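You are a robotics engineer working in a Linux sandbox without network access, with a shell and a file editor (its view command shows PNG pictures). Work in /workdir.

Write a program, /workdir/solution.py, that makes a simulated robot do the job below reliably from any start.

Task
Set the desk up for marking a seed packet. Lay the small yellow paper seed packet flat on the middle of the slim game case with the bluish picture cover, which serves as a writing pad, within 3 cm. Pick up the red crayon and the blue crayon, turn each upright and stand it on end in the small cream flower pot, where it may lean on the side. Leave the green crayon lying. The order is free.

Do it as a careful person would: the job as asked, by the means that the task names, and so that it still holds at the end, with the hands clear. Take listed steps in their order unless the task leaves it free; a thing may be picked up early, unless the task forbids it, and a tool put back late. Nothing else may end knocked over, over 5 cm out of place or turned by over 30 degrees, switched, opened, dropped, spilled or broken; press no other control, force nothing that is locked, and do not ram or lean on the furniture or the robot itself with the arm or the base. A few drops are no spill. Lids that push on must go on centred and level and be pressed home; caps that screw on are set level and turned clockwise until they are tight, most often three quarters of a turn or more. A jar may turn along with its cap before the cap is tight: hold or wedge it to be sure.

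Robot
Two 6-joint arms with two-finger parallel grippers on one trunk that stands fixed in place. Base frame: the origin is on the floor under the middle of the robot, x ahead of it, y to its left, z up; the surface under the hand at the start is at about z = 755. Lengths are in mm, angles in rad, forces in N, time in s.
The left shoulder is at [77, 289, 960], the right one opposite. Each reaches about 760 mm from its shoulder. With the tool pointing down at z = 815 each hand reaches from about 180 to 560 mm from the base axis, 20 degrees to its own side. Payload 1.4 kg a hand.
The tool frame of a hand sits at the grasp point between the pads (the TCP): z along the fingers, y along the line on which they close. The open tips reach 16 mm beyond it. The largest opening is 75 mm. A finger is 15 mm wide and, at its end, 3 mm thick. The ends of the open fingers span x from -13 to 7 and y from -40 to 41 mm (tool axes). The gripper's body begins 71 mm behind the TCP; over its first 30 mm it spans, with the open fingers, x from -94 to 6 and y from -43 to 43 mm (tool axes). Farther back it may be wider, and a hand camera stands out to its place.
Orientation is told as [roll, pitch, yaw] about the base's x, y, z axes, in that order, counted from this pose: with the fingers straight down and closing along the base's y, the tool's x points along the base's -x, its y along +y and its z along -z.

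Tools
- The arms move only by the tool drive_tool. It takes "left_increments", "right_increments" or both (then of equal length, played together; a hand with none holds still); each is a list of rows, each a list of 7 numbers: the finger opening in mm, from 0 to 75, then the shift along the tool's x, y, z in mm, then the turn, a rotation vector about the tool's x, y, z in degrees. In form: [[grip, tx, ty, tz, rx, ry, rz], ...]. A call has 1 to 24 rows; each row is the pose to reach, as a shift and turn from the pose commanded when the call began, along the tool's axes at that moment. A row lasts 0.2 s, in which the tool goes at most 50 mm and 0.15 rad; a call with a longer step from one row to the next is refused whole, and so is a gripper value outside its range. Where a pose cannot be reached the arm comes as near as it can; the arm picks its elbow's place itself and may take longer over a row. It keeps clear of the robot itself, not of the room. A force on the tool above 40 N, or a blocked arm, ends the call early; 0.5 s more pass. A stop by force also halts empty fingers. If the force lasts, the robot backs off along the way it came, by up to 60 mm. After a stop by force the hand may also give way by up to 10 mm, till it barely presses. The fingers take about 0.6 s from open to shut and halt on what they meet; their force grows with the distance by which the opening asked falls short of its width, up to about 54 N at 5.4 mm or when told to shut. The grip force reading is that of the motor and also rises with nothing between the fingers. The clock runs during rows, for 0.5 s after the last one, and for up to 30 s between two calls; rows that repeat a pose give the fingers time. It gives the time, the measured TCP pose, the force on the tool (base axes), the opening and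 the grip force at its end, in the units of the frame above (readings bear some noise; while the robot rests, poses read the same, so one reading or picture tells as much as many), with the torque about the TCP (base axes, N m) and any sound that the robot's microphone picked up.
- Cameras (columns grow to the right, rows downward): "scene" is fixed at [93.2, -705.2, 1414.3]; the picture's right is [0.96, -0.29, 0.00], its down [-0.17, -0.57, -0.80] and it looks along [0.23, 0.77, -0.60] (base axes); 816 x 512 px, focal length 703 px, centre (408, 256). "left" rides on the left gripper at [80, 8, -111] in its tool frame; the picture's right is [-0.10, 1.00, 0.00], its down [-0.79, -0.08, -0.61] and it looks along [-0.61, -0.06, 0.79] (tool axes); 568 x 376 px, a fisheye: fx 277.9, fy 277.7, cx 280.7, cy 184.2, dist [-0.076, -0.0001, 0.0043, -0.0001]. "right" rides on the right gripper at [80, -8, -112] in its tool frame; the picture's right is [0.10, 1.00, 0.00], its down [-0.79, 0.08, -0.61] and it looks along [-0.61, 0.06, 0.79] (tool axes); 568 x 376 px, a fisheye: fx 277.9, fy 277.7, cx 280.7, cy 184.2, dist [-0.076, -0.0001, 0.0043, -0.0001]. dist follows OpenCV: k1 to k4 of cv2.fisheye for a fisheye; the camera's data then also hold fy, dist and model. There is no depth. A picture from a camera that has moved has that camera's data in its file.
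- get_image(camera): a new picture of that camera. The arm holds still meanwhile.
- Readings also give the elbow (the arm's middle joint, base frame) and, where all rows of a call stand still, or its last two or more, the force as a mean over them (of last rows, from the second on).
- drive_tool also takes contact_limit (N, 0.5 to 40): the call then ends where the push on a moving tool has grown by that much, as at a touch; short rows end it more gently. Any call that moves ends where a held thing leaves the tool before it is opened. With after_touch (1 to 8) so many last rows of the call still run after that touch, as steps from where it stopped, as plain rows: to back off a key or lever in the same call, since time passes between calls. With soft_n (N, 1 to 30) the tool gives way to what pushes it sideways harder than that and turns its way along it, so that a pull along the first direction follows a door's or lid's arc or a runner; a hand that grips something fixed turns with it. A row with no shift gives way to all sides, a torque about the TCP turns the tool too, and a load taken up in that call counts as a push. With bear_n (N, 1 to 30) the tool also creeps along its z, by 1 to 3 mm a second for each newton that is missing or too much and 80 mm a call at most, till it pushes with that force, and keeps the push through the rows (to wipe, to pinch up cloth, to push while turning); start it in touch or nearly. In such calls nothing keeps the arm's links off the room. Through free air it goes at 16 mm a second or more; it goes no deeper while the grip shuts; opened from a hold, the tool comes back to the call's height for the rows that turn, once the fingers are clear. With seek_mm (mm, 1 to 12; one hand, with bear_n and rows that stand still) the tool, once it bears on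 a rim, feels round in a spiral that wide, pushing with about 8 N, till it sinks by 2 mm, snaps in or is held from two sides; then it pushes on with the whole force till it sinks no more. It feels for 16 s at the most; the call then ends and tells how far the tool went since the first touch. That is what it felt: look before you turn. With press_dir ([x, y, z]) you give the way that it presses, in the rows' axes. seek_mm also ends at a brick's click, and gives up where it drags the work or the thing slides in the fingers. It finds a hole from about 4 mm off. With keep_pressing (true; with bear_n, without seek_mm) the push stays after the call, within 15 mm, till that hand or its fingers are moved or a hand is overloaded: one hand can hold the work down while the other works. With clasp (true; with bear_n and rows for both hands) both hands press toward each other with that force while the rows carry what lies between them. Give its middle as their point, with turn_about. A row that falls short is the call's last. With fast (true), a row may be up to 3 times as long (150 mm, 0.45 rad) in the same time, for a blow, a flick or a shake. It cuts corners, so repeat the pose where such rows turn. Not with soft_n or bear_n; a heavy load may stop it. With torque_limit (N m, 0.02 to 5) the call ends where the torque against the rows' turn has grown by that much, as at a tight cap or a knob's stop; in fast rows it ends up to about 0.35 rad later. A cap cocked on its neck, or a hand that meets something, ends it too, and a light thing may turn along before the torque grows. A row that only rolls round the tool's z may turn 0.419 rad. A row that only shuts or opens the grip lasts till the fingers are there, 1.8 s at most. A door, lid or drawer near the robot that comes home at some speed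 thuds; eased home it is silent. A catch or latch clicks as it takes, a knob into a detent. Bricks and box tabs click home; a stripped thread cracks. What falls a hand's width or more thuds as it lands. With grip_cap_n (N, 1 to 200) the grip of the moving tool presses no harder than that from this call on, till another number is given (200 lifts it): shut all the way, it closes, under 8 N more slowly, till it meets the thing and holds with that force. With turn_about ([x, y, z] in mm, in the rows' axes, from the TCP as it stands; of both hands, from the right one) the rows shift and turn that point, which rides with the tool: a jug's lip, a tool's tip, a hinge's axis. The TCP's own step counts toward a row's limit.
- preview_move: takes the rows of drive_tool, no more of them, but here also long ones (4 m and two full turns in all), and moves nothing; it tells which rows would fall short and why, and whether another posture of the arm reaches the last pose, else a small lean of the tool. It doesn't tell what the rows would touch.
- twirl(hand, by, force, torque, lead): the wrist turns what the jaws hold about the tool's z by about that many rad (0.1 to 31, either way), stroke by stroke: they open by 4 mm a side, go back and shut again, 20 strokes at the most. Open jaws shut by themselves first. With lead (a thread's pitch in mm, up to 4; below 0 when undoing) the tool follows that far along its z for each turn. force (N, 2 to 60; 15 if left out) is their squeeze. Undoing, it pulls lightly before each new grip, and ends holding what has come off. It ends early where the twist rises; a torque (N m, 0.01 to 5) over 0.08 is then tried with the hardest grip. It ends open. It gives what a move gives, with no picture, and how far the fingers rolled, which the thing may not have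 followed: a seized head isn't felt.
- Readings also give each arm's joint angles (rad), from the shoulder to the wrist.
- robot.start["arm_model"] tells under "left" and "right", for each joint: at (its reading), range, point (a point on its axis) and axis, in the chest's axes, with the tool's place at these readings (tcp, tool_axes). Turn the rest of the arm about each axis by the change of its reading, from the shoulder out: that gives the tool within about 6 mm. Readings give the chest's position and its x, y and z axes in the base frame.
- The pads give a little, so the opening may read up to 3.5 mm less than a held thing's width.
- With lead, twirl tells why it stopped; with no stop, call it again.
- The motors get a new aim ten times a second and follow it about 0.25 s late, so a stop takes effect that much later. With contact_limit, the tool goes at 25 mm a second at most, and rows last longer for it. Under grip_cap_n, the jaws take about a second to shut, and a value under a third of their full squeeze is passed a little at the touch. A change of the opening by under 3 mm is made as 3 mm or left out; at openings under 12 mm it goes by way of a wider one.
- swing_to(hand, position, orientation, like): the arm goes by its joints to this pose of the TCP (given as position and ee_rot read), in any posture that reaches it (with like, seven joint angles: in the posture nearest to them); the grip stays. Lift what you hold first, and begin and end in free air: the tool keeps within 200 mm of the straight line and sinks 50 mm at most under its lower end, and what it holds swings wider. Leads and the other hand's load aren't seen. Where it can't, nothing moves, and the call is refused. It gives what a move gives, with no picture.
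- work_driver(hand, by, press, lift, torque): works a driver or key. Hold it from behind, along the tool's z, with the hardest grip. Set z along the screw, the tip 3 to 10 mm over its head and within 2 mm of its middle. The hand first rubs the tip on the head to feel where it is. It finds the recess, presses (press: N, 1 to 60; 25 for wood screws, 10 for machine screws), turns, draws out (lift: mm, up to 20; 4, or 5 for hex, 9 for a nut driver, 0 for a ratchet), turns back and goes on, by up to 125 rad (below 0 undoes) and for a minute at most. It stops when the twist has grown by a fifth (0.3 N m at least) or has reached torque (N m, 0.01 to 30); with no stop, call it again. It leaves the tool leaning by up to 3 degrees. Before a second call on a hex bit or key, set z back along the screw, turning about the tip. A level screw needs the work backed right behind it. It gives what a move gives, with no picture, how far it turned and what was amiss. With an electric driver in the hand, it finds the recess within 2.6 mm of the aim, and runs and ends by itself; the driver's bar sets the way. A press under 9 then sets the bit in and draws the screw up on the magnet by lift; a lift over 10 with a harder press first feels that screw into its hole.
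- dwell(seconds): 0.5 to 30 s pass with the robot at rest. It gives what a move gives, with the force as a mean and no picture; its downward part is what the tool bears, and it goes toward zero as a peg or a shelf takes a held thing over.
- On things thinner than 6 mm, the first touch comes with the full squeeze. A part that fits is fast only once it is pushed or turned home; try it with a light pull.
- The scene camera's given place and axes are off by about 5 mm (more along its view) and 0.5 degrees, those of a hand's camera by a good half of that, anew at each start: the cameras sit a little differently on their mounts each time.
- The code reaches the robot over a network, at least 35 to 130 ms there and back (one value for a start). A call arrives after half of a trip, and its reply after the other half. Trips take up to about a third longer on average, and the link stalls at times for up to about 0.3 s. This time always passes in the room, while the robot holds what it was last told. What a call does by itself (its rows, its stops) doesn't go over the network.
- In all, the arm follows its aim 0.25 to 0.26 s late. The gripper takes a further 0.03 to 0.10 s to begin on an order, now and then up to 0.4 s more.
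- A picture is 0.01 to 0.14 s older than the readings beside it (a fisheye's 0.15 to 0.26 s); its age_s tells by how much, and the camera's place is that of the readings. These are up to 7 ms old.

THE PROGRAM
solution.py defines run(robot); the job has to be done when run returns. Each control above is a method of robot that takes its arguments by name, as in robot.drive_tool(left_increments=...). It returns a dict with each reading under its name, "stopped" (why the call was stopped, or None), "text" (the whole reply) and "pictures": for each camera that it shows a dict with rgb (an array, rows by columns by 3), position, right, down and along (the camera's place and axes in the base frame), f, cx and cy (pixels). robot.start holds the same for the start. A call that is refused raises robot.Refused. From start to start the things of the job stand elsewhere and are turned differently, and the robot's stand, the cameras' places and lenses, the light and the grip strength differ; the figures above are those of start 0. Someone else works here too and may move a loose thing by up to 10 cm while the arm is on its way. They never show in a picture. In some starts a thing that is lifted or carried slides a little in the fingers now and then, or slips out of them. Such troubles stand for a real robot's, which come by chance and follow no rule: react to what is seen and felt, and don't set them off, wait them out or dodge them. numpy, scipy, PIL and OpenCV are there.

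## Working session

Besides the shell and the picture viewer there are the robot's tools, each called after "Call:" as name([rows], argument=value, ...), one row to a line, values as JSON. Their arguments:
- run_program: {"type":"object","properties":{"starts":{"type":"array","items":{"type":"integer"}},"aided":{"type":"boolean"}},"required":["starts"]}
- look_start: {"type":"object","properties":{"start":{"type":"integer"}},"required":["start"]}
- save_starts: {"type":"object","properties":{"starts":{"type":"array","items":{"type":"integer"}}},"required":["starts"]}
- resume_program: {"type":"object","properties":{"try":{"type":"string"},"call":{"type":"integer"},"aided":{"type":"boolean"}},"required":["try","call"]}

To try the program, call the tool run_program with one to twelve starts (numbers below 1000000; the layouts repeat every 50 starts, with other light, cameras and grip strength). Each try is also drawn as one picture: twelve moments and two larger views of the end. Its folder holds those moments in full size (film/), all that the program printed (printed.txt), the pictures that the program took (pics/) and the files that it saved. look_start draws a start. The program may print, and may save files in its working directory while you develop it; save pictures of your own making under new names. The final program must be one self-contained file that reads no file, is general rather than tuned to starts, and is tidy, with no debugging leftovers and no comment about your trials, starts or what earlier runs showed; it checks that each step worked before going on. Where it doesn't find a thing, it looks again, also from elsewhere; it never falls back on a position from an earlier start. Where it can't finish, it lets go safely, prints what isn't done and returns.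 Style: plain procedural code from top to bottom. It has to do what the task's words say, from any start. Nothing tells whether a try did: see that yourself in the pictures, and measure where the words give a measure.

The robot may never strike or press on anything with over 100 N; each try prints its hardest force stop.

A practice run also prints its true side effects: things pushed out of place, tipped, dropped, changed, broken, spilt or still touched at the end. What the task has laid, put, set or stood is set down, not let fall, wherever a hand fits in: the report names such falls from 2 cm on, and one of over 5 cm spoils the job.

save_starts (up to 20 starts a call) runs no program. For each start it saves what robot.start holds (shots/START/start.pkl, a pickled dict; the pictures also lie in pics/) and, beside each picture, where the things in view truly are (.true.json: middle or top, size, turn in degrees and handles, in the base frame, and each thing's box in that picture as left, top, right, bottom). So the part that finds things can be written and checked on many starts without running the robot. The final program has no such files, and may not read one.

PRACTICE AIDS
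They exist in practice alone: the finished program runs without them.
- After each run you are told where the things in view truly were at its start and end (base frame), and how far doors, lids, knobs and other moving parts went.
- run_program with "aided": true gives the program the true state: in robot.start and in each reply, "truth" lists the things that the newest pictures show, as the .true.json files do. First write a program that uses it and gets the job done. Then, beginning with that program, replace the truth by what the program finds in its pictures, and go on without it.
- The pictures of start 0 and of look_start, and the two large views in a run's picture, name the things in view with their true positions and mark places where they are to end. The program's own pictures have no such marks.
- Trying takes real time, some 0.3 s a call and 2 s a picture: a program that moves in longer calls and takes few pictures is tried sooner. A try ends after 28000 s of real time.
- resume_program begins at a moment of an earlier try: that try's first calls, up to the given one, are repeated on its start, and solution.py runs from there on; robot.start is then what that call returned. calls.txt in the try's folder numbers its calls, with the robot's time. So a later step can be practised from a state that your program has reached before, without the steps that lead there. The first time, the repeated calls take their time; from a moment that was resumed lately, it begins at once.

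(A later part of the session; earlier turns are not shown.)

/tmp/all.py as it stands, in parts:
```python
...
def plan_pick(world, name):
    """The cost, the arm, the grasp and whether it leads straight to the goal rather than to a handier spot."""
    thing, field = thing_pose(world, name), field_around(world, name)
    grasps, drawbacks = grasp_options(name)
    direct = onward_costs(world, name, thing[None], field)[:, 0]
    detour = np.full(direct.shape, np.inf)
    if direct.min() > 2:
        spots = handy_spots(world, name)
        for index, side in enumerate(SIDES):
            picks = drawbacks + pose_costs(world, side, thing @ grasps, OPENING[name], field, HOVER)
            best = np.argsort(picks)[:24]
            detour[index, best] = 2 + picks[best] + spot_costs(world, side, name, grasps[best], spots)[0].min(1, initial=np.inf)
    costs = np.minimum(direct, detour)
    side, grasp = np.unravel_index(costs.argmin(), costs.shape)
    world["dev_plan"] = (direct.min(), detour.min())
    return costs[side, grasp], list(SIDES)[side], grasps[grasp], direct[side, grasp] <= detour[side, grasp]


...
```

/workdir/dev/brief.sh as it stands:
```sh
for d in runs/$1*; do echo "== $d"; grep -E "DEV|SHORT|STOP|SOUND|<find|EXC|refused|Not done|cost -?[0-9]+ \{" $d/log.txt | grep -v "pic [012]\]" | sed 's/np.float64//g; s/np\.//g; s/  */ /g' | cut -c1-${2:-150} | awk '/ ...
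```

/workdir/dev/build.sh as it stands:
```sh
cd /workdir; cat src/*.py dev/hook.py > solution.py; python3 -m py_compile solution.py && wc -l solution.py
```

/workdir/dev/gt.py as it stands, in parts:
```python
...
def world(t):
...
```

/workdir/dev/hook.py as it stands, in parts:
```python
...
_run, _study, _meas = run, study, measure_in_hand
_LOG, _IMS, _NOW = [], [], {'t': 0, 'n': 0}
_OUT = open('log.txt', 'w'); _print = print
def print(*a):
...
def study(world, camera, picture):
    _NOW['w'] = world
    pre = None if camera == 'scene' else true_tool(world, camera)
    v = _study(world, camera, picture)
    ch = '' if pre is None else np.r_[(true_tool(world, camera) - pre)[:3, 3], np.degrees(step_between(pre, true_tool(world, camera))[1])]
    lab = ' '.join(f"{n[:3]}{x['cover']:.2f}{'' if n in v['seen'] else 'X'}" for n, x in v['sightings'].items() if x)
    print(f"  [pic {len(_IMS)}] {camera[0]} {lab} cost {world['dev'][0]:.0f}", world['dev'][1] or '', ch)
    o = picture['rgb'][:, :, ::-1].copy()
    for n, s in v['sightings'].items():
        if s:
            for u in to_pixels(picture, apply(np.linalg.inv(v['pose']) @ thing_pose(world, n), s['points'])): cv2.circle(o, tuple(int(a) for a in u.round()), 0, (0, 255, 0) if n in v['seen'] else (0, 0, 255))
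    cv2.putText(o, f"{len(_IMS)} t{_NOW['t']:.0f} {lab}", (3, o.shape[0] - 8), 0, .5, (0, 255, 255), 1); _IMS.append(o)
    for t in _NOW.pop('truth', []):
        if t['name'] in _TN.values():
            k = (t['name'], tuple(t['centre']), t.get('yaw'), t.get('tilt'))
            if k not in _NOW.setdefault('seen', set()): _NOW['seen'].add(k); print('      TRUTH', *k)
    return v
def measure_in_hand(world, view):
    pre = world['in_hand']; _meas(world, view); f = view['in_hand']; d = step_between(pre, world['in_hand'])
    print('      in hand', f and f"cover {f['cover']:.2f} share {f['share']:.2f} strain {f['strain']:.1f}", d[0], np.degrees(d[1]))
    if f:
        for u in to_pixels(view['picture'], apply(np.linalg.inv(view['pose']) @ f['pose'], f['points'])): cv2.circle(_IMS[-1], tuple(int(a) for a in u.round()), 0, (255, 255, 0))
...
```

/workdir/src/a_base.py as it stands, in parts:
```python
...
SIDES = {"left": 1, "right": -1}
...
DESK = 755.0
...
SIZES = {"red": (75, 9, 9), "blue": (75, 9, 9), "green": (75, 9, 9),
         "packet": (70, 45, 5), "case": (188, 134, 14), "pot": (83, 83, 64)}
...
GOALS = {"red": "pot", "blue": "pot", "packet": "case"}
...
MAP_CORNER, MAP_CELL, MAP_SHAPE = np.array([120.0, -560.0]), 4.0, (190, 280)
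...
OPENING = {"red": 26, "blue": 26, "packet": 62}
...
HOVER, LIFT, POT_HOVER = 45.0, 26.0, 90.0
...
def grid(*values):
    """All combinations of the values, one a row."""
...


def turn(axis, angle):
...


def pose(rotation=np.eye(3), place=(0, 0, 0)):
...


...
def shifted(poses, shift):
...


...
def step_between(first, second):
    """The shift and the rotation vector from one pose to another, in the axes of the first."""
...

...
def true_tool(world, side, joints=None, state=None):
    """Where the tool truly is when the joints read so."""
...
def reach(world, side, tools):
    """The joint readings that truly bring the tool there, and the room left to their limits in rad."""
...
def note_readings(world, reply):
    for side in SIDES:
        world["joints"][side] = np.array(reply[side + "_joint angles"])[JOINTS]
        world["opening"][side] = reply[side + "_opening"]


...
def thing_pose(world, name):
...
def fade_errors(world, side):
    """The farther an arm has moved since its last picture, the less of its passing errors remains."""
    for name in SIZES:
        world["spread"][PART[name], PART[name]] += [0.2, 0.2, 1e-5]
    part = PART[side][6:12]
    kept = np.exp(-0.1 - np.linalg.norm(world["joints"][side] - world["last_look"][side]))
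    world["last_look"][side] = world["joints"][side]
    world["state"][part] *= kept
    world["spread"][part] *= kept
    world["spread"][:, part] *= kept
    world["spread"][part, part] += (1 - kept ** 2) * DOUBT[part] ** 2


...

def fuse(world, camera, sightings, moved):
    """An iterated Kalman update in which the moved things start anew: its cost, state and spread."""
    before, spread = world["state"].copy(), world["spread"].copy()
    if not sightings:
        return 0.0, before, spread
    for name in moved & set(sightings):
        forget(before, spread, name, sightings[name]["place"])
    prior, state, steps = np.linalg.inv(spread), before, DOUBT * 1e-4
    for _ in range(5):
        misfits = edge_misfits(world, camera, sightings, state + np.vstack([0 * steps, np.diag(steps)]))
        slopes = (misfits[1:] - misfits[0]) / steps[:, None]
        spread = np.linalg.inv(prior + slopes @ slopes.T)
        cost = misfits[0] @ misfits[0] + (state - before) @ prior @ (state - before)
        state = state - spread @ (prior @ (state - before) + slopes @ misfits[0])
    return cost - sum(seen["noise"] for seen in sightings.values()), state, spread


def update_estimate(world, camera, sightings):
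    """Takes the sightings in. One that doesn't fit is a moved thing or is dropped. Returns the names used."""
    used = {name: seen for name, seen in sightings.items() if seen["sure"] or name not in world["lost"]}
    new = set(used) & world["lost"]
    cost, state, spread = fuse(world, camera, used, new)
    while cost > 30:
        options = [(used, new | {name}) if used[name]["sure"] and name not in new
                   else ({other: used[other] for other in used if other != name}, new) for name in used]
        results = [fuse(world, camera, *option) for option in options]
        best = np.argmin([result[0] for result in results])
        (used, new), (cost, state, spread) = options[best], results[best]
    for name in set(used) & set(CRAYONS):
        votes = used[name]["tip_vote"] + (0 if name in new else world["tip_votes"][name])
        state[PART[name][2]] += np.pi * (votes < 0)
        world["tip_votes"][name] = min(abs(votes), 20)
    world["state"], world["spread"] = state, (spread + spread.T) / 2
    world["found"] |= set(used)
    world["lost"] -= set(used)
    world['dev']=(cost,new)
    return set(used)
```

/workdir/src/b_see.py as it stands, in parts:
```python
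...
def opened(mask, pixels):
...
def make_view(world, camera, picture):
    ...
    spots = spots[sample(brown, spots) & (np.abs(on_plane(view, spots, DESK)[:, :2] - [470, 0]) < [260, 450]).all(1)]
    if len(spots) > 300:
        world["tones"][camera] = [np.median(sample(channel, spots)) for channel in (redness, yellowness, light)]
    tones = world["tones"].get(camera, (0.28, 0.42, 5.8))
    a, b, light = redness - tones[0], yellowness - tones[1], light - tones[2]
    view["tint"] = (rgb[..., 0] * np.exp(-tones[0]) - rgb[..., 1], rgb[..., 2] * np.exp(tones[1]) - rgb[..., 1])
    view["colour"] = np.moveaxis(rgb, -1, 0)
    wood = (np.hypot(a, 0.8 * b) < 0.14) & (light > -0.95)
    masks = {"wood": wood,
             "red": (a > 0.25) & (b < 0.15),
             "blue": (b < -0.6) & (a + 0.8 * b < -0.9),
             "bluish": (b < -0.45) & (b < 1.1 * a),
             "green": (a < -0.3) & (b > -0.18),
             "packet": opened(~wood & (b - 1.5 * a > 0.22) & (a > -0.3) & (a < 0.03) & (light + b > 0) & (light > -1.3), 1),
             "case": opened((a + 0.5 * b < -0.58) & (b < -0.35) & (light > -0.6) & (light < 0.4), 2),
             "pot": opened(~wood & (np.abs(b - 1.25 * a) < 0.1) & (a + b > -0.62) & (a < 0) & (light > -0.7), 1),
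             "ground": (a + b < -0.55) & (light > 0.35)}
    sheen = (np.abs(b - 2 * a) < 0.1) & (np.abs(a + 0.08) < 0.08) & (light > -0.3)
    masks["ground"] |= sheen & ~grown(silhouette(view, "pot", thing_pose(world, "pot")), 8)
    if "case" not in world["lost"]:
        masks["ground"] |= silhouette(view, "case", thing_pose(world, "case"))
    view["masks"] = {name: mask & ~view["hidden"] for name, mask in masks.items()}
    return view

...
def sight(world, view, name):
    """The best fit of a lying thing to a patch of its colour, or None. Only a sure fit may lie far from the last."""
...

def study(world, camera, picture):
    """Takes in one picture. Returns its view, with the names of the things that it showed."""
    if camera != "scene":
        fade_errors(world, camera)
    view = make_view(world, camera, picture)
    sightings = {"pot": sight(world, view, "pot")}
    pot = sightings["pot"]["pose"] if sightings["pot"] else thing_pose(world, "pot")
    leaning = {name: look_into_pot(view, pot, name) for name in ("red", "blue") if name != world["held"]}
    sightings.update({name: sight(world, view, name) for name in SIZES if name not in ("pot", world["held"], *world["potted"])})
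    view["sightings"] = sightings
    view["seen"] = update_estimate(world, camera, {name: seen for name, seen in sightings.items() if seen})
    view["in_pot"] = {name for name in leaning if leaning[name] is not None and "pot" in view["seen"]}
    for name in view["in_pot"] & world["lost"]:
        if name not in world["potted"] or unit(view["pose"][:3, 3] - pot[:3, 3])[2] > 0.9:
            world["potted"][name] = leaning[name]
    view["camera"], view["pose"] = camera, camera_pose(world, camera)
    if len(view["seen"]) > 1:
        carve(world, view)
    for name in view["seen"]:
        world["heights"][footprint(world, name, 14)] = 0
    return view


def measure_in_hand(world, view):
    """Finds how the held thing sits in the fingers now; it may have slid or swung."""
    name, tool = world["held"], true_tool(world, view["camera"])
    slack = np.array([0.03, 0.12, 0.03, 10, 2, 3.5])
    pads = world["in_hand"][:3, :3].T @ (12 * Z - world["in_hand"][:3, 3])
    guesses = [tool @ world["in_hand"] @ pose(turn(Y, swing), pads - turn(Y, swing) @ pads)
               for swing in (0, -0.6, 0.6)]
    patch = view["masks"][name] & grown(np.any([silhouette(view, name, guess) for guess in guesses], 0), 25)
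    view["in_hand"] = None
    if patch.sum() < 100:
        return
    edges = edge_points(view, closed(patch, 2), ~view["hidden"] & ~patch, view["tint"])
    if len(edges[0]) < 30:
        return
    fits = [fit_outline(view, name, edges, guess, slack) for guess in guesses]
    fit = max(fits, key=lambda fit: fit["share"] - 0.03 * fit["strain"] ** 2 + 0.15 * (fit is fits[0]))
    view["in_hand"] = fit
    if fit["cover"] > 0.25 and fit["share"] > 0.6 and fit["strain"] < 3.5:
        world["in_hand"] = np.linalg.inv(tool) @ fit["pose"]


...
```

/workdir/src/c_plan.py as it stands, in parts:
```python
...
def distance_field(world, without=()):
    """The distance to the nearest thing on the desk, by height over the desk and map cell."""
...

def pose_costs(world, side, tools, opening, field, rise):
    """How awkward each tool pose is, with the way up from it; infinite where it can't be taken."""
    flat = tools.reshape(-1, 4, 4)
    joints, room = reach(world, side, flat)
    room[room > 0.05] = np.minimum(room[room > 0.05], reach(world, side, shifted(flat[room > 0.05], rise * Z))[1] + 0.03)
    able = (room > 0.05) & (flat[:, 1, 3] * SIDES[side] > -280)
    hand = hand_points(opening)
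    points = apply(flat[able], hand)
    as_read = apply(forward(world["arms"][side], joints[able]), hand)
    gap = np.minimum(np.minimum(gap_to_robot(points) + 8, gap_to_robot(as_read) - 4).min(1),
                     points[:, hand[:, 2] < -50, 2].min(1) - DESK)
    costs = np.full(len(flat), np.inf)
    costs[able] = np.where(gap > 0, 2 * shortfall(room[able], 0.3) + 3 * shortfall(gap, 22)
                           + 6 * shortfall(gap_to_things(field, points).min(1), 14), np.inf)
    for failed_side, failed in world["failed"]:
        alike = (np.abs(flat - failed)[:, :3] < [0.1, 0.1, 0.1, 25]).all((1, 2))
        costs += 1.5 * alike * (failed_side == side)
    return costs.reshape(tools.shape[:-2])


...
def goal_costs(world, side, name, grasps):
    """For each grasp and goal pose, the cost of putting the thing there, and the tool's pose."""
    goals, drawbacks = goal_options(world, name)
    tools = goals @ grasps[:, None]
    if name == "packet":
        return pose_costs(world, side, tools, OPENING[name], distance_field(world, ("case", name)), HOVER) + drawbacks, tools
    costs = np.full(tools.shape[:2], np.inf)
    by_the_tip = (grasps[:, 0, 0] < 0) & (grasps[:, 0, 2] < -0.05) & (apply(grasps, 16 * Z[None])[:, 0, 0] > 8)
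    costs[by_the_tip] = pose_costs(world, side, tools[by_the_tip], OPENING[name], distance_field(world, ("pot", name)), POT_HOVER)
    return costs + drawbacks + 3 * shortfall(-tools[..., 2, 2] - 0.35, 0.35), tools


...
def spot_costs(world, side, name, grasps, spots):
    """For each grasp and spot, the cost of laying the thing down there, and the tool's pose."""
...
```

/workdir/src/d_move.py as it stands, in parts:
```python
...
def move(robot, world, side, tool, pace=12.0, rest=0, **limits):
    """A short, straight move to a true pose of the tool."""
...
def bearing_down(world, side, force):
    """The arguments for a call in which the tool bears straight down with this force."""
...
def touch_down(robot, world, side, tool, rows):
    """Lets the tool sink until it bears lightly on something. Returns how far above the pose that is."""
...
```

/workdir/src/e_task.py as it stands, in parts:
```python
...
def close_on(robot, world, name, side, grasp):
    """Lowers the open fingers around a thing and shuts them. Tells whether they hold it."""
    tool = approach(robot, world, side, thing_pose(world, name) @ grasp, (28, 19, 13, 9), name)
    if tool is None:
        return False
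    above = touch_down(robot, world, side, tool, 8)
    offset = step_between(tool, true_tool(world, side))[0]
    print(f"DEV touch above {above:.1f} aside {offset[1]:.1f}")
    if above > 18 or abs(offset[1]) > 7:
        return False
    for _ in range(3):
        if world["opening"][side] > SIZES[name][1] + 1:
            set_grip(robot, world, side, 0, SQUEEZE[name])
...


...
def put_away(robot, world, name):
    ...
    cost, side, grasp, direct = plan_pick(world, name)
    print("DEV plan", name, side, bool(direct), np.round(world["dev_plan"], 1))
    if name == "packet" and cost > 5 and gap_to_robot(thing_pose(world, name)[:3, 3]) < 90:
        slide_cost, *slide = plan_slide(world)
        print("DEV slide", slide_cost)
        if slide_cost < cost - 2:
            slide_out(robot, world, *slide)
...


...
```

View /tmp/a.png

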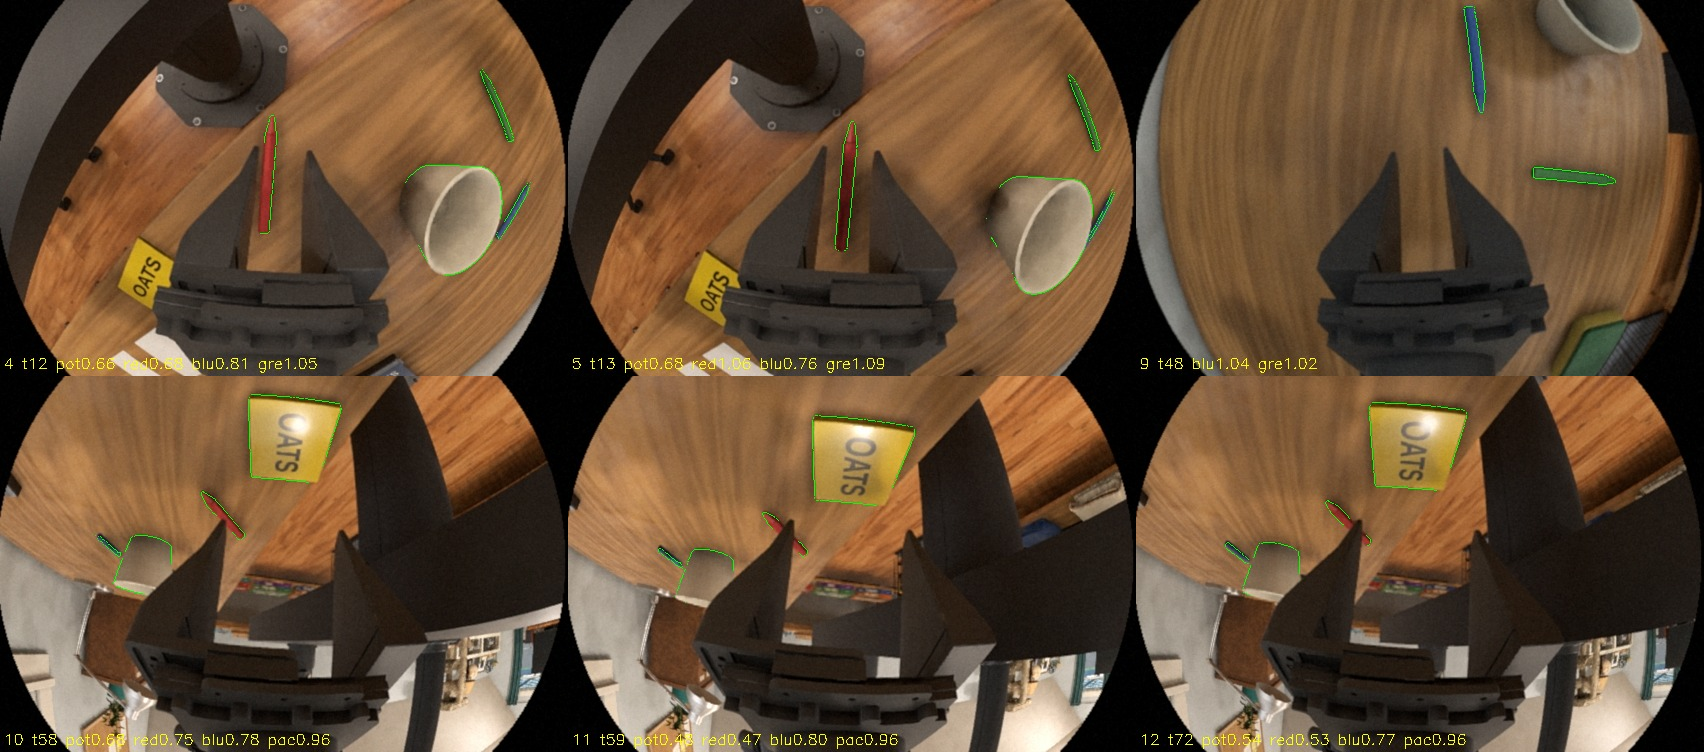

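```bash
cd /workdir; python3 - <<'E'
def rep(p,a,b):
    s=open(p).read(); assert s.count(a)==1,(p,a,s.count(a)); open(p,'w').write(s.replace(a,b))
A,B,C,D,T='src/a_base.py','src/b_see.py','src/c_plan.py','src/d_move.py','src/e_task.py'
rep(A,"    world['dev']=(cost,new)\n","")
rep(B,'    view["sightings"] = sightings\n',"")
rep(B,'    view["in_hand"] = None\n',"")
rep(B,'    view["in_hand"] = fit\n',"")
rep(C,'    world["dev_plan"] = (direct.min(), detour.min())\n',"")
rep(T,'''    print(f"DEV touch above {above:.1f} aside {offset[1]:.1f}")\n''',"")
rep(T,'''        above = touch_down(robot, world, side, tool, 8)
        print(f"DEV slide above {above:.1f}", shift)
''','''        touch_down(robot, world, side, tool, 8)
''')
rep(T,'''    if tool is None:
        return False
    above = touch_down(robot, world, side, tool, 12)
    print(f"DEV lay above {above:.1f}")
    if above > 18:
        return False
''','''    if tool is None or touch_down(robot, world, side, tool, 12) > 18:
        return False
''')
rep(T,'''    if tool is None:
        return False
    above = touch_down(robot, world, side, tool, 7)
    print(f"DEV pot above {above:.1f}")
    if above > 20:
        return False
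''','''    if tool is None or touch_down(robot, world, side, tool, 7) > 20:
        return False
''')
rep(T,'''    if tool is None:
        return False
    above = touch_down(robot, world, side, tool, 8)
    offset = step_between(tool, true_tool(world, side))[0]
    if above > 18 or abs(offset[1]) > 7:
        return False
''','''    if tool is None or touch_down(robot, world, side, tool, 8) > 18:
        return False
    if abs(step_between(tool, true_tool(world, side))[0][1]) > 7:
        return False
''')
rep(T,'''    print("DEV plan", name, side, bool(direct), np.round(world["dev_plan"], 1))\n''',"")
rep(T,'''        print("DEV slide", slide_cost)\n''',"")
E
cat src/*.py > /tmp/all.py; grep -n -i "dev" /tmp/all.py; awk 'length>120{print FILENAME": "FNR": "$0}' src/*.py
```

```text
src/a_base.py: 123:                       grid([-94, -60, -27, 6], [-43, -14, 14, 43], [-71, -101]), grid([-75, -13], [-31, 31], [-130, -160, -190]),
src/b_see.py: 88:              "packet": opened(~wood & (b - 1.5 * a > 0.22) & (a > -0.3) & (a < 0.03) & (light + b > 0) & (light > -1.3), 1),
src/b_see.py: 218:             fit["tip_vote"] = fit_outline(view, name, edges, guessed @ pose(turn(Z, np.pi)), slack)["error"] - fit["error"]
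src/b_see.py: 276:     sightings.update({name: sight(world, view, name) for name in SIZES if name not in ("pot", world["held"], *world["potted"])})
src/c_plan.py: 25:     cells = np.round((points - [*MAP_CORNER, DESK]) / MAP_CELL).astype(int).clip(0, [*np.subtract(MAP_SHAPE, 1), len(field) - 1])
src/c_plan.py: 44:     room[room > 0.05] = np.minimum(room[room > 0.05], reach(world, side, shifted(flat[room > 0.05], rise * Z))[1] + 0.03)
src/c_plan.py: 70:         options = grid([0, 180], [-28, -24, -20, -15, -10, 0, 15, 30], [0, -5, 5, -10, 10, -15, 15, -20, 20], [22, 0, -22])
src/c_plan.py: 85:         return pose(turn(Z, yaw) @ turn(Y, pitch), thing_pose(world, "case")[:3, 3] + np.outer(height, Z)), 7 * np.abs(pitch)
src/c_plan.py: 101:         return pose_costs(world, side, tools, OPENING[name], distance_field(world, ("case", name)), HOVER) + drawbacks, tools
src/c_plan.py: 104:     costs[by_the_tip] = pose_costs(world, side, tools[by_the_tip], OPENING[name], distance_field(world, ("pot", name)), POT_HOVER)
src/c_plan.py: 115:         costs[index][:, useful] = ending[useful] + pose_costs(world, side, things[:, None] @ grasps[useful], OPENING[name], field, HOVER)
src/c_plan.py: 151:             detour[index, best] = 2 + picks[best] + spot_costs(world, side, name, grasps[best], spots)[0].min(1, initial=np.inf)
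src/c_plan.py: 169:             costs = crowding + np.abs(tilt) + sum(pose_costs(world, side, shifted(packet @ presses, share * shift), 0, field, HOVER)
src/d_move.py: 24:     progress = np.r_[0, np.cumsum(np.maximum(np.linalg.norm(shifts, axis=1) / pace, np.linalg.norm(turns, axis=1) / 0.11))]
src/e_task.py: 81:         move(robot, world, side, shifted(true_tool(world, side), shift), pace=6.0, rest=1, **bearing_down(world, side, 2.5))
```

```bash
cd /workdir; python3 - <<'E'
def rep(p,a,b):
    s=open(p).read(); assert s.count(a)==1,(p,a,s.count(a)); open(p,'w').write(s.replace(a,b))
A,B,C,D,T='src/a_base.py','src/b_see.py','src/c_plan.py','src/d_move.py','src/e_task.py'
rep(A,'''[-71, -101]), grid([-75, -13], [-31, 31], [-130, -160, -190]),
''','''[-71, -101]),
                      grid([-75, -13], [-31, 31], [-130, -160, -190]),
''')
rep(B,'''    masks = {"wood": wood,
''','''    yellow = (b - 1.5 * a > 0.22) & (a > -0.3) & (a < 0.03) & (light + b > 0) & (light > -1.3)
    cream = (np.abs(b - 1.25 * a) < 0.1) & (a + b > -0.62) & (a < 0) & (light > -0.7)
    masks = {"wood": wood,
''')
rep(B,'''opened(~wood & (b - 1.5 * a > 0.22) & (a > -0.3) & (a < 0.03) & (light + b > 0) & (light > -1.3), 1)''','opened(yellow & ~wood, 1)')
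rep(B,'''opened(~wood & (np.abs(b - 1.25 * a) < 0.1) & (a + b > -0.62) & (a < 0) & (light > -0.7), 1)''','opened(cream & ~wood, 1)')
rep(B,'''            fit["tip_vote"] = fit_outline(view, name, edges, guessed @ pose(turn(Z, np.pi)), slack)["error"] - fit["error"]
''','''            reversed_fit = fit_outline(view, name, edges, guessed @ pose(turn(Z, np.pi)), slack)
            fit["tip_vote"] = reversed_fit["error"] - fit["error"]
''')
rep(B,'''    sightings.update({name: sight(world, view, name) for name in SIZES if name not in ("pot", world["held"], *world["potted"])})
''','''    for name in SIZES:
        if name not in ("pot", world["held"], *world["potted"]):
            sightings[name] = sight(world, view, name)
''')
rep(C,'''    cells = np.round((points - [*MAP_CORNER, DESK]) / MAP_CELL).astype(int).clip(0, [*np.subtract(MAP_SHAPE, 1), len(field) - 1])
''','''    cells = np.round((points - [*MAP_CORNER, DESK]) / MAP_CELL).astype(int)
    cells = cells.clip(0, np.subtract([*MAP_SHAPE, len(field)], 1))
''')
rep(C,'''    room[room > 0.05] = np.minimum(room[room > 0.05], reach(world, side, shifted(flat[room > 0.05], rise * Z))[1] + 0.03)
''','''    able = room > 0.05
    room[able] = np.minimum(room[able], reach(world, side, shifted(flat[able], height * Z))[1] + 0.03)
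''')
rep(C,'''def pose_costs(world, side, tools, opening, field, rise):
    """How awkward each tool pose is, with the way up from it; infinite where it can't be taken."""''','''def pose_costs(world, side, tools, opening, field, height):
    """How awkward each tool pose is, with the way up from it by this height; infinite where it can't be taken."""''')
rep(C,'''        options = grid([0, 180], [-28, -24, -20, -15, -10, 0, 15, 30], [0, -5, 5, -10, 10, -15, 15, -20, 20], [22, 0, -22])
''','''        options = grid([0, 180], [-28, -24, -20, -15, -10, 0, 15, 30], [0, -5, 5, -10, 10, -15, 15, -20, 20],
                       [22, 0, -22])
''')
rep(C,'''        return pose(turn(Z, yaw) @ turn(Y, pitch), thing_pose(world, "case")[:3, 3] + np.outer(height, Z)), 7 * np.abs(pitch)
''','''        middle = thing_pose(world, "case")[:3, 3] + np.outer(height, Z)
        return pose(turn(Z, yaw) @ turn(Y, pitch), middle), 7 * np.abs(pitch)
''')
rep(C,'''    tools = goals @ grasps[:, None]
    if name == "packet":
        return pose_costs(world, side, tools, OPENING[name], distance_field(world, ("case", name)), HOVER) + drawbacks, tools
''','''    tools, field = goals @ grasps[:, None], distance_field(world, (GOALS[name], name))
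    if name == "packet":
        return pose_costs(world, side, tools, OPENING[name], field, HOVER) + drawbacks, tools
''')
rep(C,'''OPENING[name], distance_field(world, ("pot", name)), POT_HOVER)''','''OPENING[name], field, POT_HOVER)''')
rep(C,'''        costs[index][:, useful] = ending[useful] + pose_costs(world, side, things[:, None] @ grasps[useful], OPENING[name], field, HOVER)
''','''        tools = things[:, None] @ grasps[useful]
        costs[index][:, useful] = ending[useful] + pose_costs(world, side, tools, OPENING[name], field, HOVER)
''')
rep(C,'''            detour[index, best] = 2 + picks[best] + spot_costs(world, side, name, grasps[best], spots)[0].min(1, initial=np.inf)
''','''            layings = spot_costs(world, side, name, grasps[best], spots)[0]
            detour[index, best] = 2 + picks[best] + layings.min(1, initial=np.inf)
''')
rep(C,'''        for side in SIDES:
            costs = crowding + np.abs(tilt) + sum(pose_costs(world, side, shifted(packet @ presses, share * shift), 0, field, HOVER)
                                                  for share in (0, 1))
''','''        ends = np.stack([packet @ presses, shifted(packet @ presses, shift)])
        for side in SIDES:
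            costs = crowding + np.abs(tilt) + pose_costs(world, side, ends, 0, field, HOVER).sum(0)
''')
rep(D,'''    progress = np.r_[0, np.cumsum(np.maximum(np.linalg.norm(shifts, axis=1) / pace, np.linalg.norm(turns, axis=1) / 0.11))]
''','''    durations = np.maximum(np.linalg.norm(shifts, axis=1) / pace, np.linalg.norm(turns, axis=1) / 0.11)
    progress = np.r_[0, np.cumsum(durations)]
''')
rep(T,'''        move(robot, world, side, shifted(true_tool(world, side), shift), pace=6.0, rest=1, **bearing_down(world, side, 2.5))
''','''        end = shifted(true_tool(world, side), shift)
        move(robot, world, side, end, pace=6.0, rest=1, **bearing_down(world, side, 2.5))
''')
H='dev/hook.py'
rep(H,"_LOG, _IMS, _NOW =","_upd, _fuse, _fit, _plan, _touch, _slide = update_estimate, fuse, fit_outline, plan_pick, touch_down, plan_slide\n_LOG, _IMS, _NOW =")
rep(H,'''def study(world, camera, picture):
''','''def fuse(world, camera, sightings, moved):
    r = _fuse(world, camera, sightings, moved); _NOW['fused'].append((r[1], r[0], moved)); return r
def update_estimate(world, camera, sightings):
    _NOW['fused'] = []; _NOW['sightings'] = sightings; r = _upd(world, camera, sightings)
    _NOW['dev'] = [f[1:] for f in _NOW['fused'] if f[0] is world['state']][0]; return r
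def fit_outline(*a):
    f = _fit(*a); _NOW.setdefault('fits', []).append(f); return f
def plan_pick(world, name):
    r = _plan(world, name); print('DEV plan', name, r[1], bool(r[3]), round(float(r[0]), 1)); return r
def plan_slide(world):
    r = _slide(world); print('DEV slide', round(float(r[0]), 1)); return r
def touch_down(robot, world, side, tool, rows):
    import sys
    r = _touch(robot, world, side, tool, rows); who = sys._getframe(1).f_code.co_name
    print('DEV', {'close_on': 'touch', 'stand_in_pot': 'pot', 'slide_out': 'slide'}.get(who, 'lay'), f"above {r:.1f}", f"aside {step_between(tool, true_tool(world, side))[0][1]:.1f}" if who == 'close_on' else ''); return r
def study(world, camera, picture):
''')
s=open(H).read().replace("v['sightings']","_NOW['sightings']").replace("world['dev']","_NOW['dev']")
s=s.replace("pre = world['in_hand']; _meas(world, view); f = view['in_hand'];","pre = world['in_hand']; _NOW['fits'] = []; _meas(world, view); f = _NOW['fits'] and min(_NOW['fits'], key=lambda f: np.abs(f['pose'] - true_tool(world, view['camera']) @ world['in_hand']).sum());")
open(H,'w').write(s)
E
awk 'length>120{print FILENAME": "FNR": "$0}' src/*.py; sh dev/build.sh; python3 -m pyflakes solution.py 2>&1 | head -5
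python3 - <<'E'
import ast,re,glob
s=''.join(open(f).read() for f in sorted(glob.glob('/workdir/src/*.py')))
t=ast.parse(s)
names=[n.name for n in t.body if isinstance(n,ast.FunctionDef)]+[x.id for n in t.body if isinstance(n,ast.Assign) for tg in n.targets for x in ast.walk(tg) if isinstance(x,ast.Name)]
print('unused globals',[n for n in names if len(re.findall(r'\b'+n+r'\b',s))<2])
for f in t.body:
    if isinstance(f,ast.FunctionDef):
        st={x.id for x in ast.walk(f) if isinstance(x,ast.Name) and isinstance(x.ctx,ast.Store)}|{a.arg for a in f.args.args}
        ld={x.id for x in ast.walk(f) if isinstance(x,ast.Name) and isinstance(x.ctx,ast.Load)}
        u=st-ld-{'_'}
        sh=st&set(names)
        if u or sh: print(f.name,'unused',u,'shadows',sh)
for k in set(re.findall(r'world\["(\w+)"\]',s)): 
    if s.count('"'+k+'"')<3: print('key',k,s.count('"'+k+'"'))
E
```

```text
1325 solution.py
python3.13: No module named pyflakes
unused globals ['run']
```

Call:
run_program(starts=[79,58,84,59,50,51], aided=true)

```text
start 79: the program ran to its end; ended at 167 s after 115 calls; force stops 0; side effects: none; picture: runs/017_start79/film.png
truly, at the start (base frame, mm): seed packet middle [261.0, -187.0, 757.0], turned 103.0 degrees; game case middle [633.0, -151.0, 762.0], turned -2.0 degrees; crayon middle [272.0, -47.0, 759.0], turned 134.0 degrees; old pot top [376.0, 48.0, 759.0], turned 19.0 degrees; crayon middle [495.0, 145.0, 759.0], turned 98.0 degrees; flower pot middle [376.0, 48.0, 787.0], turned 19.0 degrees; crayon middle [373.0, 180.0, 759.0], turned 180.0 degrees; blank photo card middle [350.0, -270.0, 755.0], turned -90.0 degrees; blank photo card middle [350.0, -360.0, 755.0], turned -90.0 degrees; small sponge middle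 [290.0, 370.0, 771.0]; photo printer power button middle [660.0, -265.0, 822.0], slid to -0.0 (shut 0.0, open 2.0); photo printer print button middle [660.0, -435.0, 822.0], slid to -0.0 (shut 0.0, open 2.0); photo printer middle [645.0, -350.0, 787.0], turned -90.0 degrees; printer ribbon lid middle [724.0, -350.0, 831.0], turned to -0.0 degrees (shut 0.0, open 100.0)
truly, at the end (base frame, mm): seed packet middle [636.0, -151.0, 771.0], turned 15.0 degrees; game case middle [634.0, -149.0, 762.0], turned -3.0 degrees; crayon middle [365.0, 67.0, 795.0], turned 120.0 degrees; old pot top [376.0, 48.0, 759.0], turned 19.0 degrees; crayon middle [393.0, 63.0, 795.0], turned 43.0 degrees; small sponge middle [290.0, 370.0, 771.0]; blank photo card middle [350.0, -360.0, 755.0], turned -90.0 degrees; blank photo card middle [350.0, -270.0, 755.0], turned -90.0 degrees; expired card middle [350.0, -610.0, 755.0], turned -90.0 degrees; crayon middle [373.0, 180.0, 759.0], turned 180.0 degrees; expired card middle [350.0, -700.0, 755.0], turned -82.0 degrees; expired card middle [350.0, -790.0, 755.0], turned -74.0 degrees
truly, parts that move: photo printer power button slides from 0 (shut) to 2 (open) mm: -0 at the start, -0 to -0 on the way, -0 at the end; photo printer print button slides from 0 (shut) to 2 (open) mm: -0 at the start, -0 to -0 on the way, -0 at the end; printer ribbon lid turns from 0 (shut) to 100 (open) degrees: -0 at the start, -0 to -0 on the way, -0 at the end
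END {'red': 2, 'blue': 1, 'packet': 2} failed 1 cpu 12

start 58: the program ran to its end; ended at 138 s after 92 calls; force stops 0; side effects: none; picture: runs/017_start58/film.png
truly, at the start (base frame, mm): seed packet middle [230.0, -284.0, 757.0], turned 93.0 degrees; game case middle [404.0, -384.0, 762.0], turned -46.0 degrees; crayon middle [263.0, -11.0, 759.0], turned -123.0 degrees; old pot top [381.0, -162.0, 759.0], turned 92.0 degrees; crayon middle [334.0, 54.0, 759.0], turned -143.0 degrees; flower pot middle [381.0, -162.0, 787.0], turned 92.0 degrees; crayon middle [391.0, 5.0, 759.0], turned 135.0 degrees; photo printer power button middle [279.0, -513.0, 822.0], slid to -0.0 (shut 0.0, open 2.0); small sponge middle [467.0, 198.0, 771.0]; photo printer middle [208.0, -562.0, 787.0], turned -135.0 degrees; printer ribbon lid middle [264.0, -618.0, 831.0], turned to -0.0 degrees (shut 0.0, open 100.0); used ribbon cartridge middle [263.0, -617.0, 810.0], turned -135.0 degrees; photo printer print button middle [159.0, -633.0, 822.0], slid to -0.0 (shut 0.0, open 2.0); photo printer plug middle [345.0, -699.0, 865.0], turned -135.0 degrees; photo printer cord middle [326.0, -677.0, 783.0]
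truly, at the end (base frame, mm): seed packet middle [407.0, -386.0, 771.0], turned 75.0 degrees; game case middle [404.0, -384.0, 762.0], turned -46.0 degrees; crayon middle [402.0, -167.0, 795.0], turned -14.0 degrees; old pot top [381.0, -162.0, 759.0], turned 92.0 degrees; crayon middle [380.0, -188.0, 796.0], turned -89.0 degrees; photo printer power button middle [279.0, -513.0, 822.0], slid to -0.0 (shut 0.0, open 2.0); printer ribbon lid middle [264.0, -618.0, 831.0], turned to -0.0 degrees (shut 0.0, open 100.0); used ribbon cartridge middle [263.0, -617.0, 810.0], turned -135.0 degrees; photo printer middle [208.0, -562.0, 787.0], turned -135.0 degrees; photo printer print button middle [159.0, -633.0, 822.0], slid to -0.0 (shut 0.0, open 2.0); photo printer plug middle [345.0, -699.0, 865.0], turned -135.0 degrees; photo printer cord middle [326.0, -677.0, 783.0]; flower pot middle [381.0, -162.0, 787.0], turned 92.0 degrees; small sponge middle [467.0, 198.0, 771.0]
truly, parts that move: photo printer power button slides from 0 (shut) to 2 (open) mm: -0 at the start, -0 to -0 on the way, -0 at the end; printer ribbon lid turns from 0 (shut) to 100 (open) degrees: -0 at the start, -0 to -0 on the way, -0 at the end; photo printer print button slides from 0 (shut) to 2 (open) mm: -0 at the start, -0 to -0 on the way, -0 at the end
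END {'red': 2, 'blue': 1, 'packet': 1} failed 0 cpu 11

start 84: the program ran to its end; ended at 230 s after 140 calls; force stops 0; side effects: none; picture: runs/017_start84/film.png
truly, at the start (base frame, mm): seed packet middle [219.0, -22.0, 757.0], turned -76.0 degrees; game case middle [644.0, -22.0, 762.0], turned 14.0 degrees; crayon middle [234.0, 124.0, 759.0], turned 177.0 degrees; crayon middle [350.0, -2.0, 759.0], turned -170.0 degrees; crayon middle [322.0, 230.0, 759.0], turned -180.0 degrees; blank photo card middle [300.0, -220.0, 755.0], turned -90.0 degrees; flower pot middle [428.0, 99.0, 787.0], turned -103.0 degrees; blank photo card middle [300.0, -310.0, 755.0], turned -90.0 degrees; small sponge middle [240.0, 420.0, 771.0]; photo printer power button middle [610.0, -215.0, 822.0], slid to -0.0 (shut 0.0, open 2.0)
truly, at the end (base frame, mm): seed packet middle [651.0, -18.0, 771.0], turned -164.0 degrees; game case middle [645.0, -23.0, 762.0], turned 14.0 degrees; crayon middle [450.0, 104.0, 795.0], turned 15.0 degrees; old pot top [428.0, 99.0, 759.0], turned -103.0 degrees; crayon middle [424.0, 79.0, 794.0], turned -105.0 degrees; small sponge middle [240.0, 420.0, 771.0]; expired card middle [300.0, -560.0, 755.0], turned -90.0 degrees; blank photo card middle [300.0, -310.0, 755.0], turned -90.0 degrees; crayon middle [322.0, 230.0, 759.0], turned -180.0 degrees; expired card middle [300.0, -650.0, 755.0], turned -82.0 degrees; blank photo card middle [300.0, -220.0, 755.0], turned -90.0 degrees; expired card middle [300.0, -740.0, 755.0], turned -74.0 degrees; photo printer print button middle [610.0, -385.0, 822.0], slid to -0.0 (shut 0.0, open 2.0); flower pot middle [428.0, 99.0, 787.0], turned -103.0 degrees
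truly, parts that move: photo printer power button slides from 0 (shut) to 2 (open) mm: -0 at the start, -0 to -0 on the way, -0 at the end; photo printer print button slides from 0 (shut) to 2 (open) mm: -0 at the start, -0 to -0 on the way, -0 at the end; printer ribbon lid turns from 0 (shut) to 100 (open) degrees: -0 at the start, -0 to -0 on the way, -0 at the end
END {'red': 2, 'blue': 3, 'packet': 3} failed 1 cpu 15

start 59: the program ran to its end; ended at 193 s after 129 calls; force stops 0; side effects: none; picture: runs/017_start59/film.png
truly, at the start (base frame, mm): seed packet middle [233.0, 31.0, 757.0], turned -23.0 degrees; game case middle [523.0, 5.0, 762.0], turned 176.0 degrees; crayon middle [372.0, 95.0, 759.0], turned 106.0 degrees; crayon middle [376.0, 209.0, 759.0], turned -169.0 degrees; crayon middle [323.0, 280.0, 759.0], turned 180.0 degrees; flower pot middle [504.0, 254.0, 787.0], turned 95.0 degrees; blank photo card middle [300.0, -170.0, 755.0], turned -90.0 degrees; small sponge middle [240.0, 470.0, 771.0]; blank photo card middle [300.0, -260.0, 755.0], turned -90.0 degrees; photo printer power button middle [610.0, -165.0, 822.0], slid to -0.0 (shut 0.0, open 2.0)
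truly, at the end (base frame, mm): seed packet middle [523.0, 11.0, 771.0], turned -150.0 degrees; game case middle [521.0, 11.0, 762.0], turned 176.0 degrees; crayon middle [526.0, 255.0, 795.0], turned 1.0 degrees; crayon middle [510.0, 233.0, 795.0], turned -73.0 degrees; small sponge middle [240.0, 470.0, 771.0]; expired card middle [300.0, -510.0, 755.0], turned -90.0 degrees; crayon middle [323.0, 280.0, 759.0], turned 180.0 degrees; expired card middle [300.0, -600.0, 755.0], turned -82.0 degrees; blank photo card middle [300.0, -260.0, 755.0], turned -90.0 degrees; expired card middle [300.0, -690.0, 755.0], turned -74.0 degrees; blank photo card middle [300.0, -170.0, 755.0], turned -90.0 degrees; flower pot middle [504.0, 254.0, 787.0], turned 95.0 degrees; shredder switch middle [580.0, -678.0, 1002.0], slid to 0.0 (shut 0.0, open 14.0); photos drawer middle [380.0, -570.0, 613.0], slid to 0.0 (shut 0.0, open 351.0); photo printer print button middle [610.0, -335.0, 822.0], slid to -0.0 (shut 0.0, open 2.0); shredder middle [630.0, -610.0, 875.0], turned -90.0 degrees
truly, parts that move: photo printer power button slides from 0 (shut) to 2 (open) mm: -0 at the start, -0 to -0 on the way, -0 at the end; photos drawer slides from 0 (shut) to 351 (open) mm: 0 at the start, 0 to 0 on the way, 0 at the end; photo printer print button slides from 0 (shut) to 2 (open) mm: -0 at the start, -0 to -0 on the way, -0 at the end; printer ribbon lid turns from 0 (shut) to 100 (open) degrees: -0 at the start, -0 to -0 on the way, -0 at the end; desk lamp switch slides from 0 (shut) to 2 (open) mm: -0 at the start, -0 to -0 on the way, -0 at the end; shredder switch slides from 0 (shut) to 14 (open) mm: 0 at the start, 0 to 0 on the way, 0 at the end
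END {'red': 3, 'blue': 2, 'packet': 1} failed 0 cpu 15

start 50: the program ran to its end; ended at 129 s after 88 calls; force stops 0; side effects: none; picture: runs/017_start50/film.png
truly, at the start (base frame, mm): seed packet middle [262.0, -109.0, 757.0], turned 5.0 degrees; game case middle [601.0, -144.0, 762.0], turned 7.0 degrees; crayon middle [377.0, -161.0, 759.0], turned -171.0 degrees; old pot top [378.0, 60.0, 759.0], turned -45.0 degrees; crayon middle [268.0, 101.0, 759.0], turned 65.0 degrees; blank photo card middle [350.0, -270.0, 755.0], turned -90.0 degrees; flower pot middle [378.0, 60.0, 787.0], turned -45.0 degrees; blank photo card middle [350.0, -360.0, 755.0], turned -90.0 degrees; crayon middle [373.0, 180.0, 759.0], turned 180.0 degrees; photo printer power button middle [660.0, -265.0, 822.0], slid to -0.0 (shut 0.0, open 2.0); small sponge middle [290.0, 370.0, 771.0]; photo printer print button middle [660.0, -435.0, 822.0], slid to -0.0 (shut 0.0, open 2.0); photo printer middle [645.0, -350.0, 787.0], turned -90.0 degrees; printer ribbon lid middle [724.0, -350.0, 831.0], turned to -0.0 degrees (shut 0.0, open 100.0); used ribbon cartridge middle [722.0, -350.0, 810.0], turned -90.0 degrees; expired card middle [350.0, -610.0, 755.0], turned -90.0 degrees
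truly, at the end (base frame, mm): seed packet middle [603.0, -150.0, 771.0], turned 135.0 degrees; game case middle [597.0, -149.0, 762.0], turned 7.0 degrees; crayon middle [370.0, 44.0, 794.0], turned -121.0 degrees; old pot top [378.0, 60.0, 759.0], turned -45.0 degrees; crayon middle [398.0, 72.0, 795.0], turned 29.0 degrees; small sponge middle [290.0, 370.0, 771.0]; blank photo card middle [350.0, -360.0, 755.0], turned -90.0 degrees; expired card middle [350.0, -610.0, 755.0], turned -90.0 degrees; blank photo card middle [350.0, -270.0, 755.0], turned -90.0 degrees; expired card middle [350.0, -700.0, 755.0], turned -82.0 degrees; crayon middle [373.0, 180.0, 759.0], turned 180.0 degrees; expired card middle [350.0, -790.0, 755.0], turned -74.0 degrees
truly, parts that move: photo printer power button slides from 0 (shut) to 2 (open) mm: -0 at the start, -0 to -0 on the way, -0 at the end; photo printer print button slides from 0 (shut) to 2 (open) mm: -0 at the start, -0 to -0 on the way, -0 at the end; printer ribbon lid turns from 0 (shut) to 100 (open) degrees: -0 at the start, -0 to -0 on the way, -0 at the end
END {'red': 1, 'blue': 1, 'packet': 1} failed 0 cpu 8

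start 51: the program ran to its end; ended at 156 s after 118 calls; force stops 0; side effects: none; picture: runs/017_start51/film.png
truly, at the start (base frame, mm): seed packet middle [317.0, -80.0, 757.0], turned -102.0 degrees; game case middle [570.0, -130.0, 762.0], turned -180.0 degrees; crayon middle [253.0, -23.0, 759.0], turned 94.0 degrees; old pot top [614.0, -5.0, 759.0], turned 180.0 degrees; crayon middle [406.0, 133.0, 759.0], turned 31.0 degrees; crayon middle [372.0, 180.0, 759.0], turned -180.0 degrees; small sponge middle [290.0, 370.0, 771.0]; blank photo card middle [350.0, -270.0, 755.0], turned -90.0 degrees; flower pot middle [614.0, -5.0, 787.0], turned 180.0 degrees; blank photo card middle [350.0, -360.0, 755.0], turned -90.0 degrees
truly, at the end (base frame, mm): seed packet middle [577.0, -137.0, 771.0], turned -150.0 degrees; game case middle [576.0, -135.0, 762.0], turned -180.0 degrees; crayon middle [631.0, 15.0, 795.0], turned 50.0 degrees; old pot top [612.0, 0.0, 759.0], turned -175.0 degrees; crayon middle [633.0, -8.0, 795.0], turned -19.0 degrees; small sponge middle [290.0, 370.0, 771.0]; blank photo card middle [350.0, -360.0, 755.0], turned -90.0 degrees; blank photo card middle [350.0, -270.0, 755.0], turned -90.0 degrees; expired card middle [350.0, -610.0, 755.0], turned -90.0 degrees; expired card middle [350.0, -700.0, 755.0], turned -82.0 degrees; crayon middle [372.0, 180.0, 759.0], turned -180.0 degrees; expired card middle [350.0, -790.0, 755.0], turned -74.0 degrees
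truly, parts that move: photo printer power button slides from 0 (shut) to 2 (open) mm: -0 at the start, -0 to -0 on the way, -0 at the end; printer ribbon lid turns from 0 (shut) to 100 (open) degrees: -0 at the start, -0 to -0 on the way, -0 at the end; photo printer print button slides from 0 (shut) to 2 (open) mm: -0 at the start, -0 to -0 on the way, -0 at the end
END {'red': 2, 'blue': 1, 'packet': 1} failed 0 cpu 12
```

```bash
cd /workdir; sh dev/brief.sh 017 130
```

```text
== runs/017_start50
red left True 1.2 | touch -4.2 /-0.4 | pot -0.4 
 [pic 11] l pot0.93 blu0.89 gre0.90 cas0.56 cost 1 {'green'} [ 0.6 1.5 -1.4 0.2 0.4 -0.5]
blue left True 0.0 | touch -1.0 /0.9 | pot 3.2 
packet right True 0.7 | touch -1.2 /-0.8 | lay -0.6 
== runs/017_start51
red left False 2.4 | touch 1.2 /-0.2 | lay 0.3 
blue left True 0.2 | touch -1.6 /0.4 | pot -1.9 
packet right True 0.3 | touch 1.5 /-4.6 | lay -0.9 
 [pic 26] r pot0.52 pac0.87 cas0.53 cost 4 {'case'} [-0.6 0.2 -0.6 0.1 0.1 0.1]
red left True 1.0 | touch 1.0 /0.0 | pot 1.2 
 [pic 38] s pot0.82 gre0.98 pac1.11 cas1.03 cost 9 {'pot'} 
== runs/017_start58
red left False 2.3
 [pic 4] l pot0.69 red1.07 blu0.42 gre0.75 cost 6 {'red'} [-3.5 1.7 -0. 1.2 0.3 -0.6]
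blue left True 0.3
 [pic 5] l pot0.61 red1.01 blu0.92 gre1.06 pac0.31 cost 8 {'red'} [ 2. -0.4 -1.4 -0.3 -0.4 -0.2] | touch -2.7 /3.1 | pot -2.9 
packet right True 0.9 | touch 4.3 /0.3 | lay -1.7 
red left True 0.4 | touch -0.6 /3.2 | pot -0.2 
== runs/017_start59
red left False 2.0
 [pic 5] s pot1.05 red0.77 pac0.53 cas1.01 cost -2 {'red'} 
blue left False 2.0
 [pic 6] l red0.83 blu0.89 gre1.05 pac0.38 cas0.60 cost 7 {'red'} [-1. -2.5 0.2 -0. 0.1 0.7] | touch -0.5 /0.5 | lay -0.6 
packet left True 0.6 | touch 2.6 /-0.1 | lay -0.0 
red right False 2.0 | touch 1.1 /-0.3 | lay 3.4 
blue left True 0.0 | touch 1.4 /0.3 | pot 1.2 
red left True 0.0 | touch 2.3 /-0.6 | pot -1.4 
== runs/017_start79
red right False 2.1 | touch -4.3 /-1.8 | lay -0.8 
blue left True 0.0 | touch -0.0 /-1.4 | pot 2.2 
packet right True 4.7 | touch 2.7 /-0.9
red right True 0.0 | touch -3.1 /0.9 | pot -0.3 
packet right True 1.0 | touch 1.9 /0.2 | lay -1.2 
== runs/017_start84
red left False 2.1 | touch -0.5 /-1.3 | lay -0.5 
blue left True 0.3
 [pic 9] l pot0.52 red0.99 blu1.05 gre1.12 cost 3 {'blue'} [-2.5 0.9 -1.6 0.4 -0.7 0.1]
packet right True 9.8 | slide 0.2 | slide -1.1 
 [pic 12] r pot0.85 red0.93 gre0.42 pac0.79 cost 1 {'packet'} [ 0.2 -0.4 -0.3 0.1 -0.1 0.1]
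red left True 0.0 | touch 0.8 /-1.5
 [pic 17] l pot0.47 blu0.82 cas0.80 cost 0 {'blue'} [-0.5 -1.6 -1.8 0.4 0.5 0.1] | pot -0.2 
blue right True 1.3
 [pic 20] r blu0.87 cas0.72 cost -0 {'blue'} [ 1.4 3.9 2. -0.2 0.2 0.1]
packet right True 1.8 | touch -2.1 /1.1
#80 t135 r travel<carry_to_goal n14 [607.6 -24. 830.2] h40 t47 l-2.3 o24.5 g0.0 F[-3.5, -2.3, 0.5] STOP stopped in row 12 (right h
blue left True 0.6 | touch 1.3 /-0.9
 [pic 27] s pot0.85 gre0.65 pac1.06 cas0.96 cost 4 {'packet'}  | pot -0.3 
packet right True 1.2 | touch -2.9 /-1.9 | lay 2.3 
```

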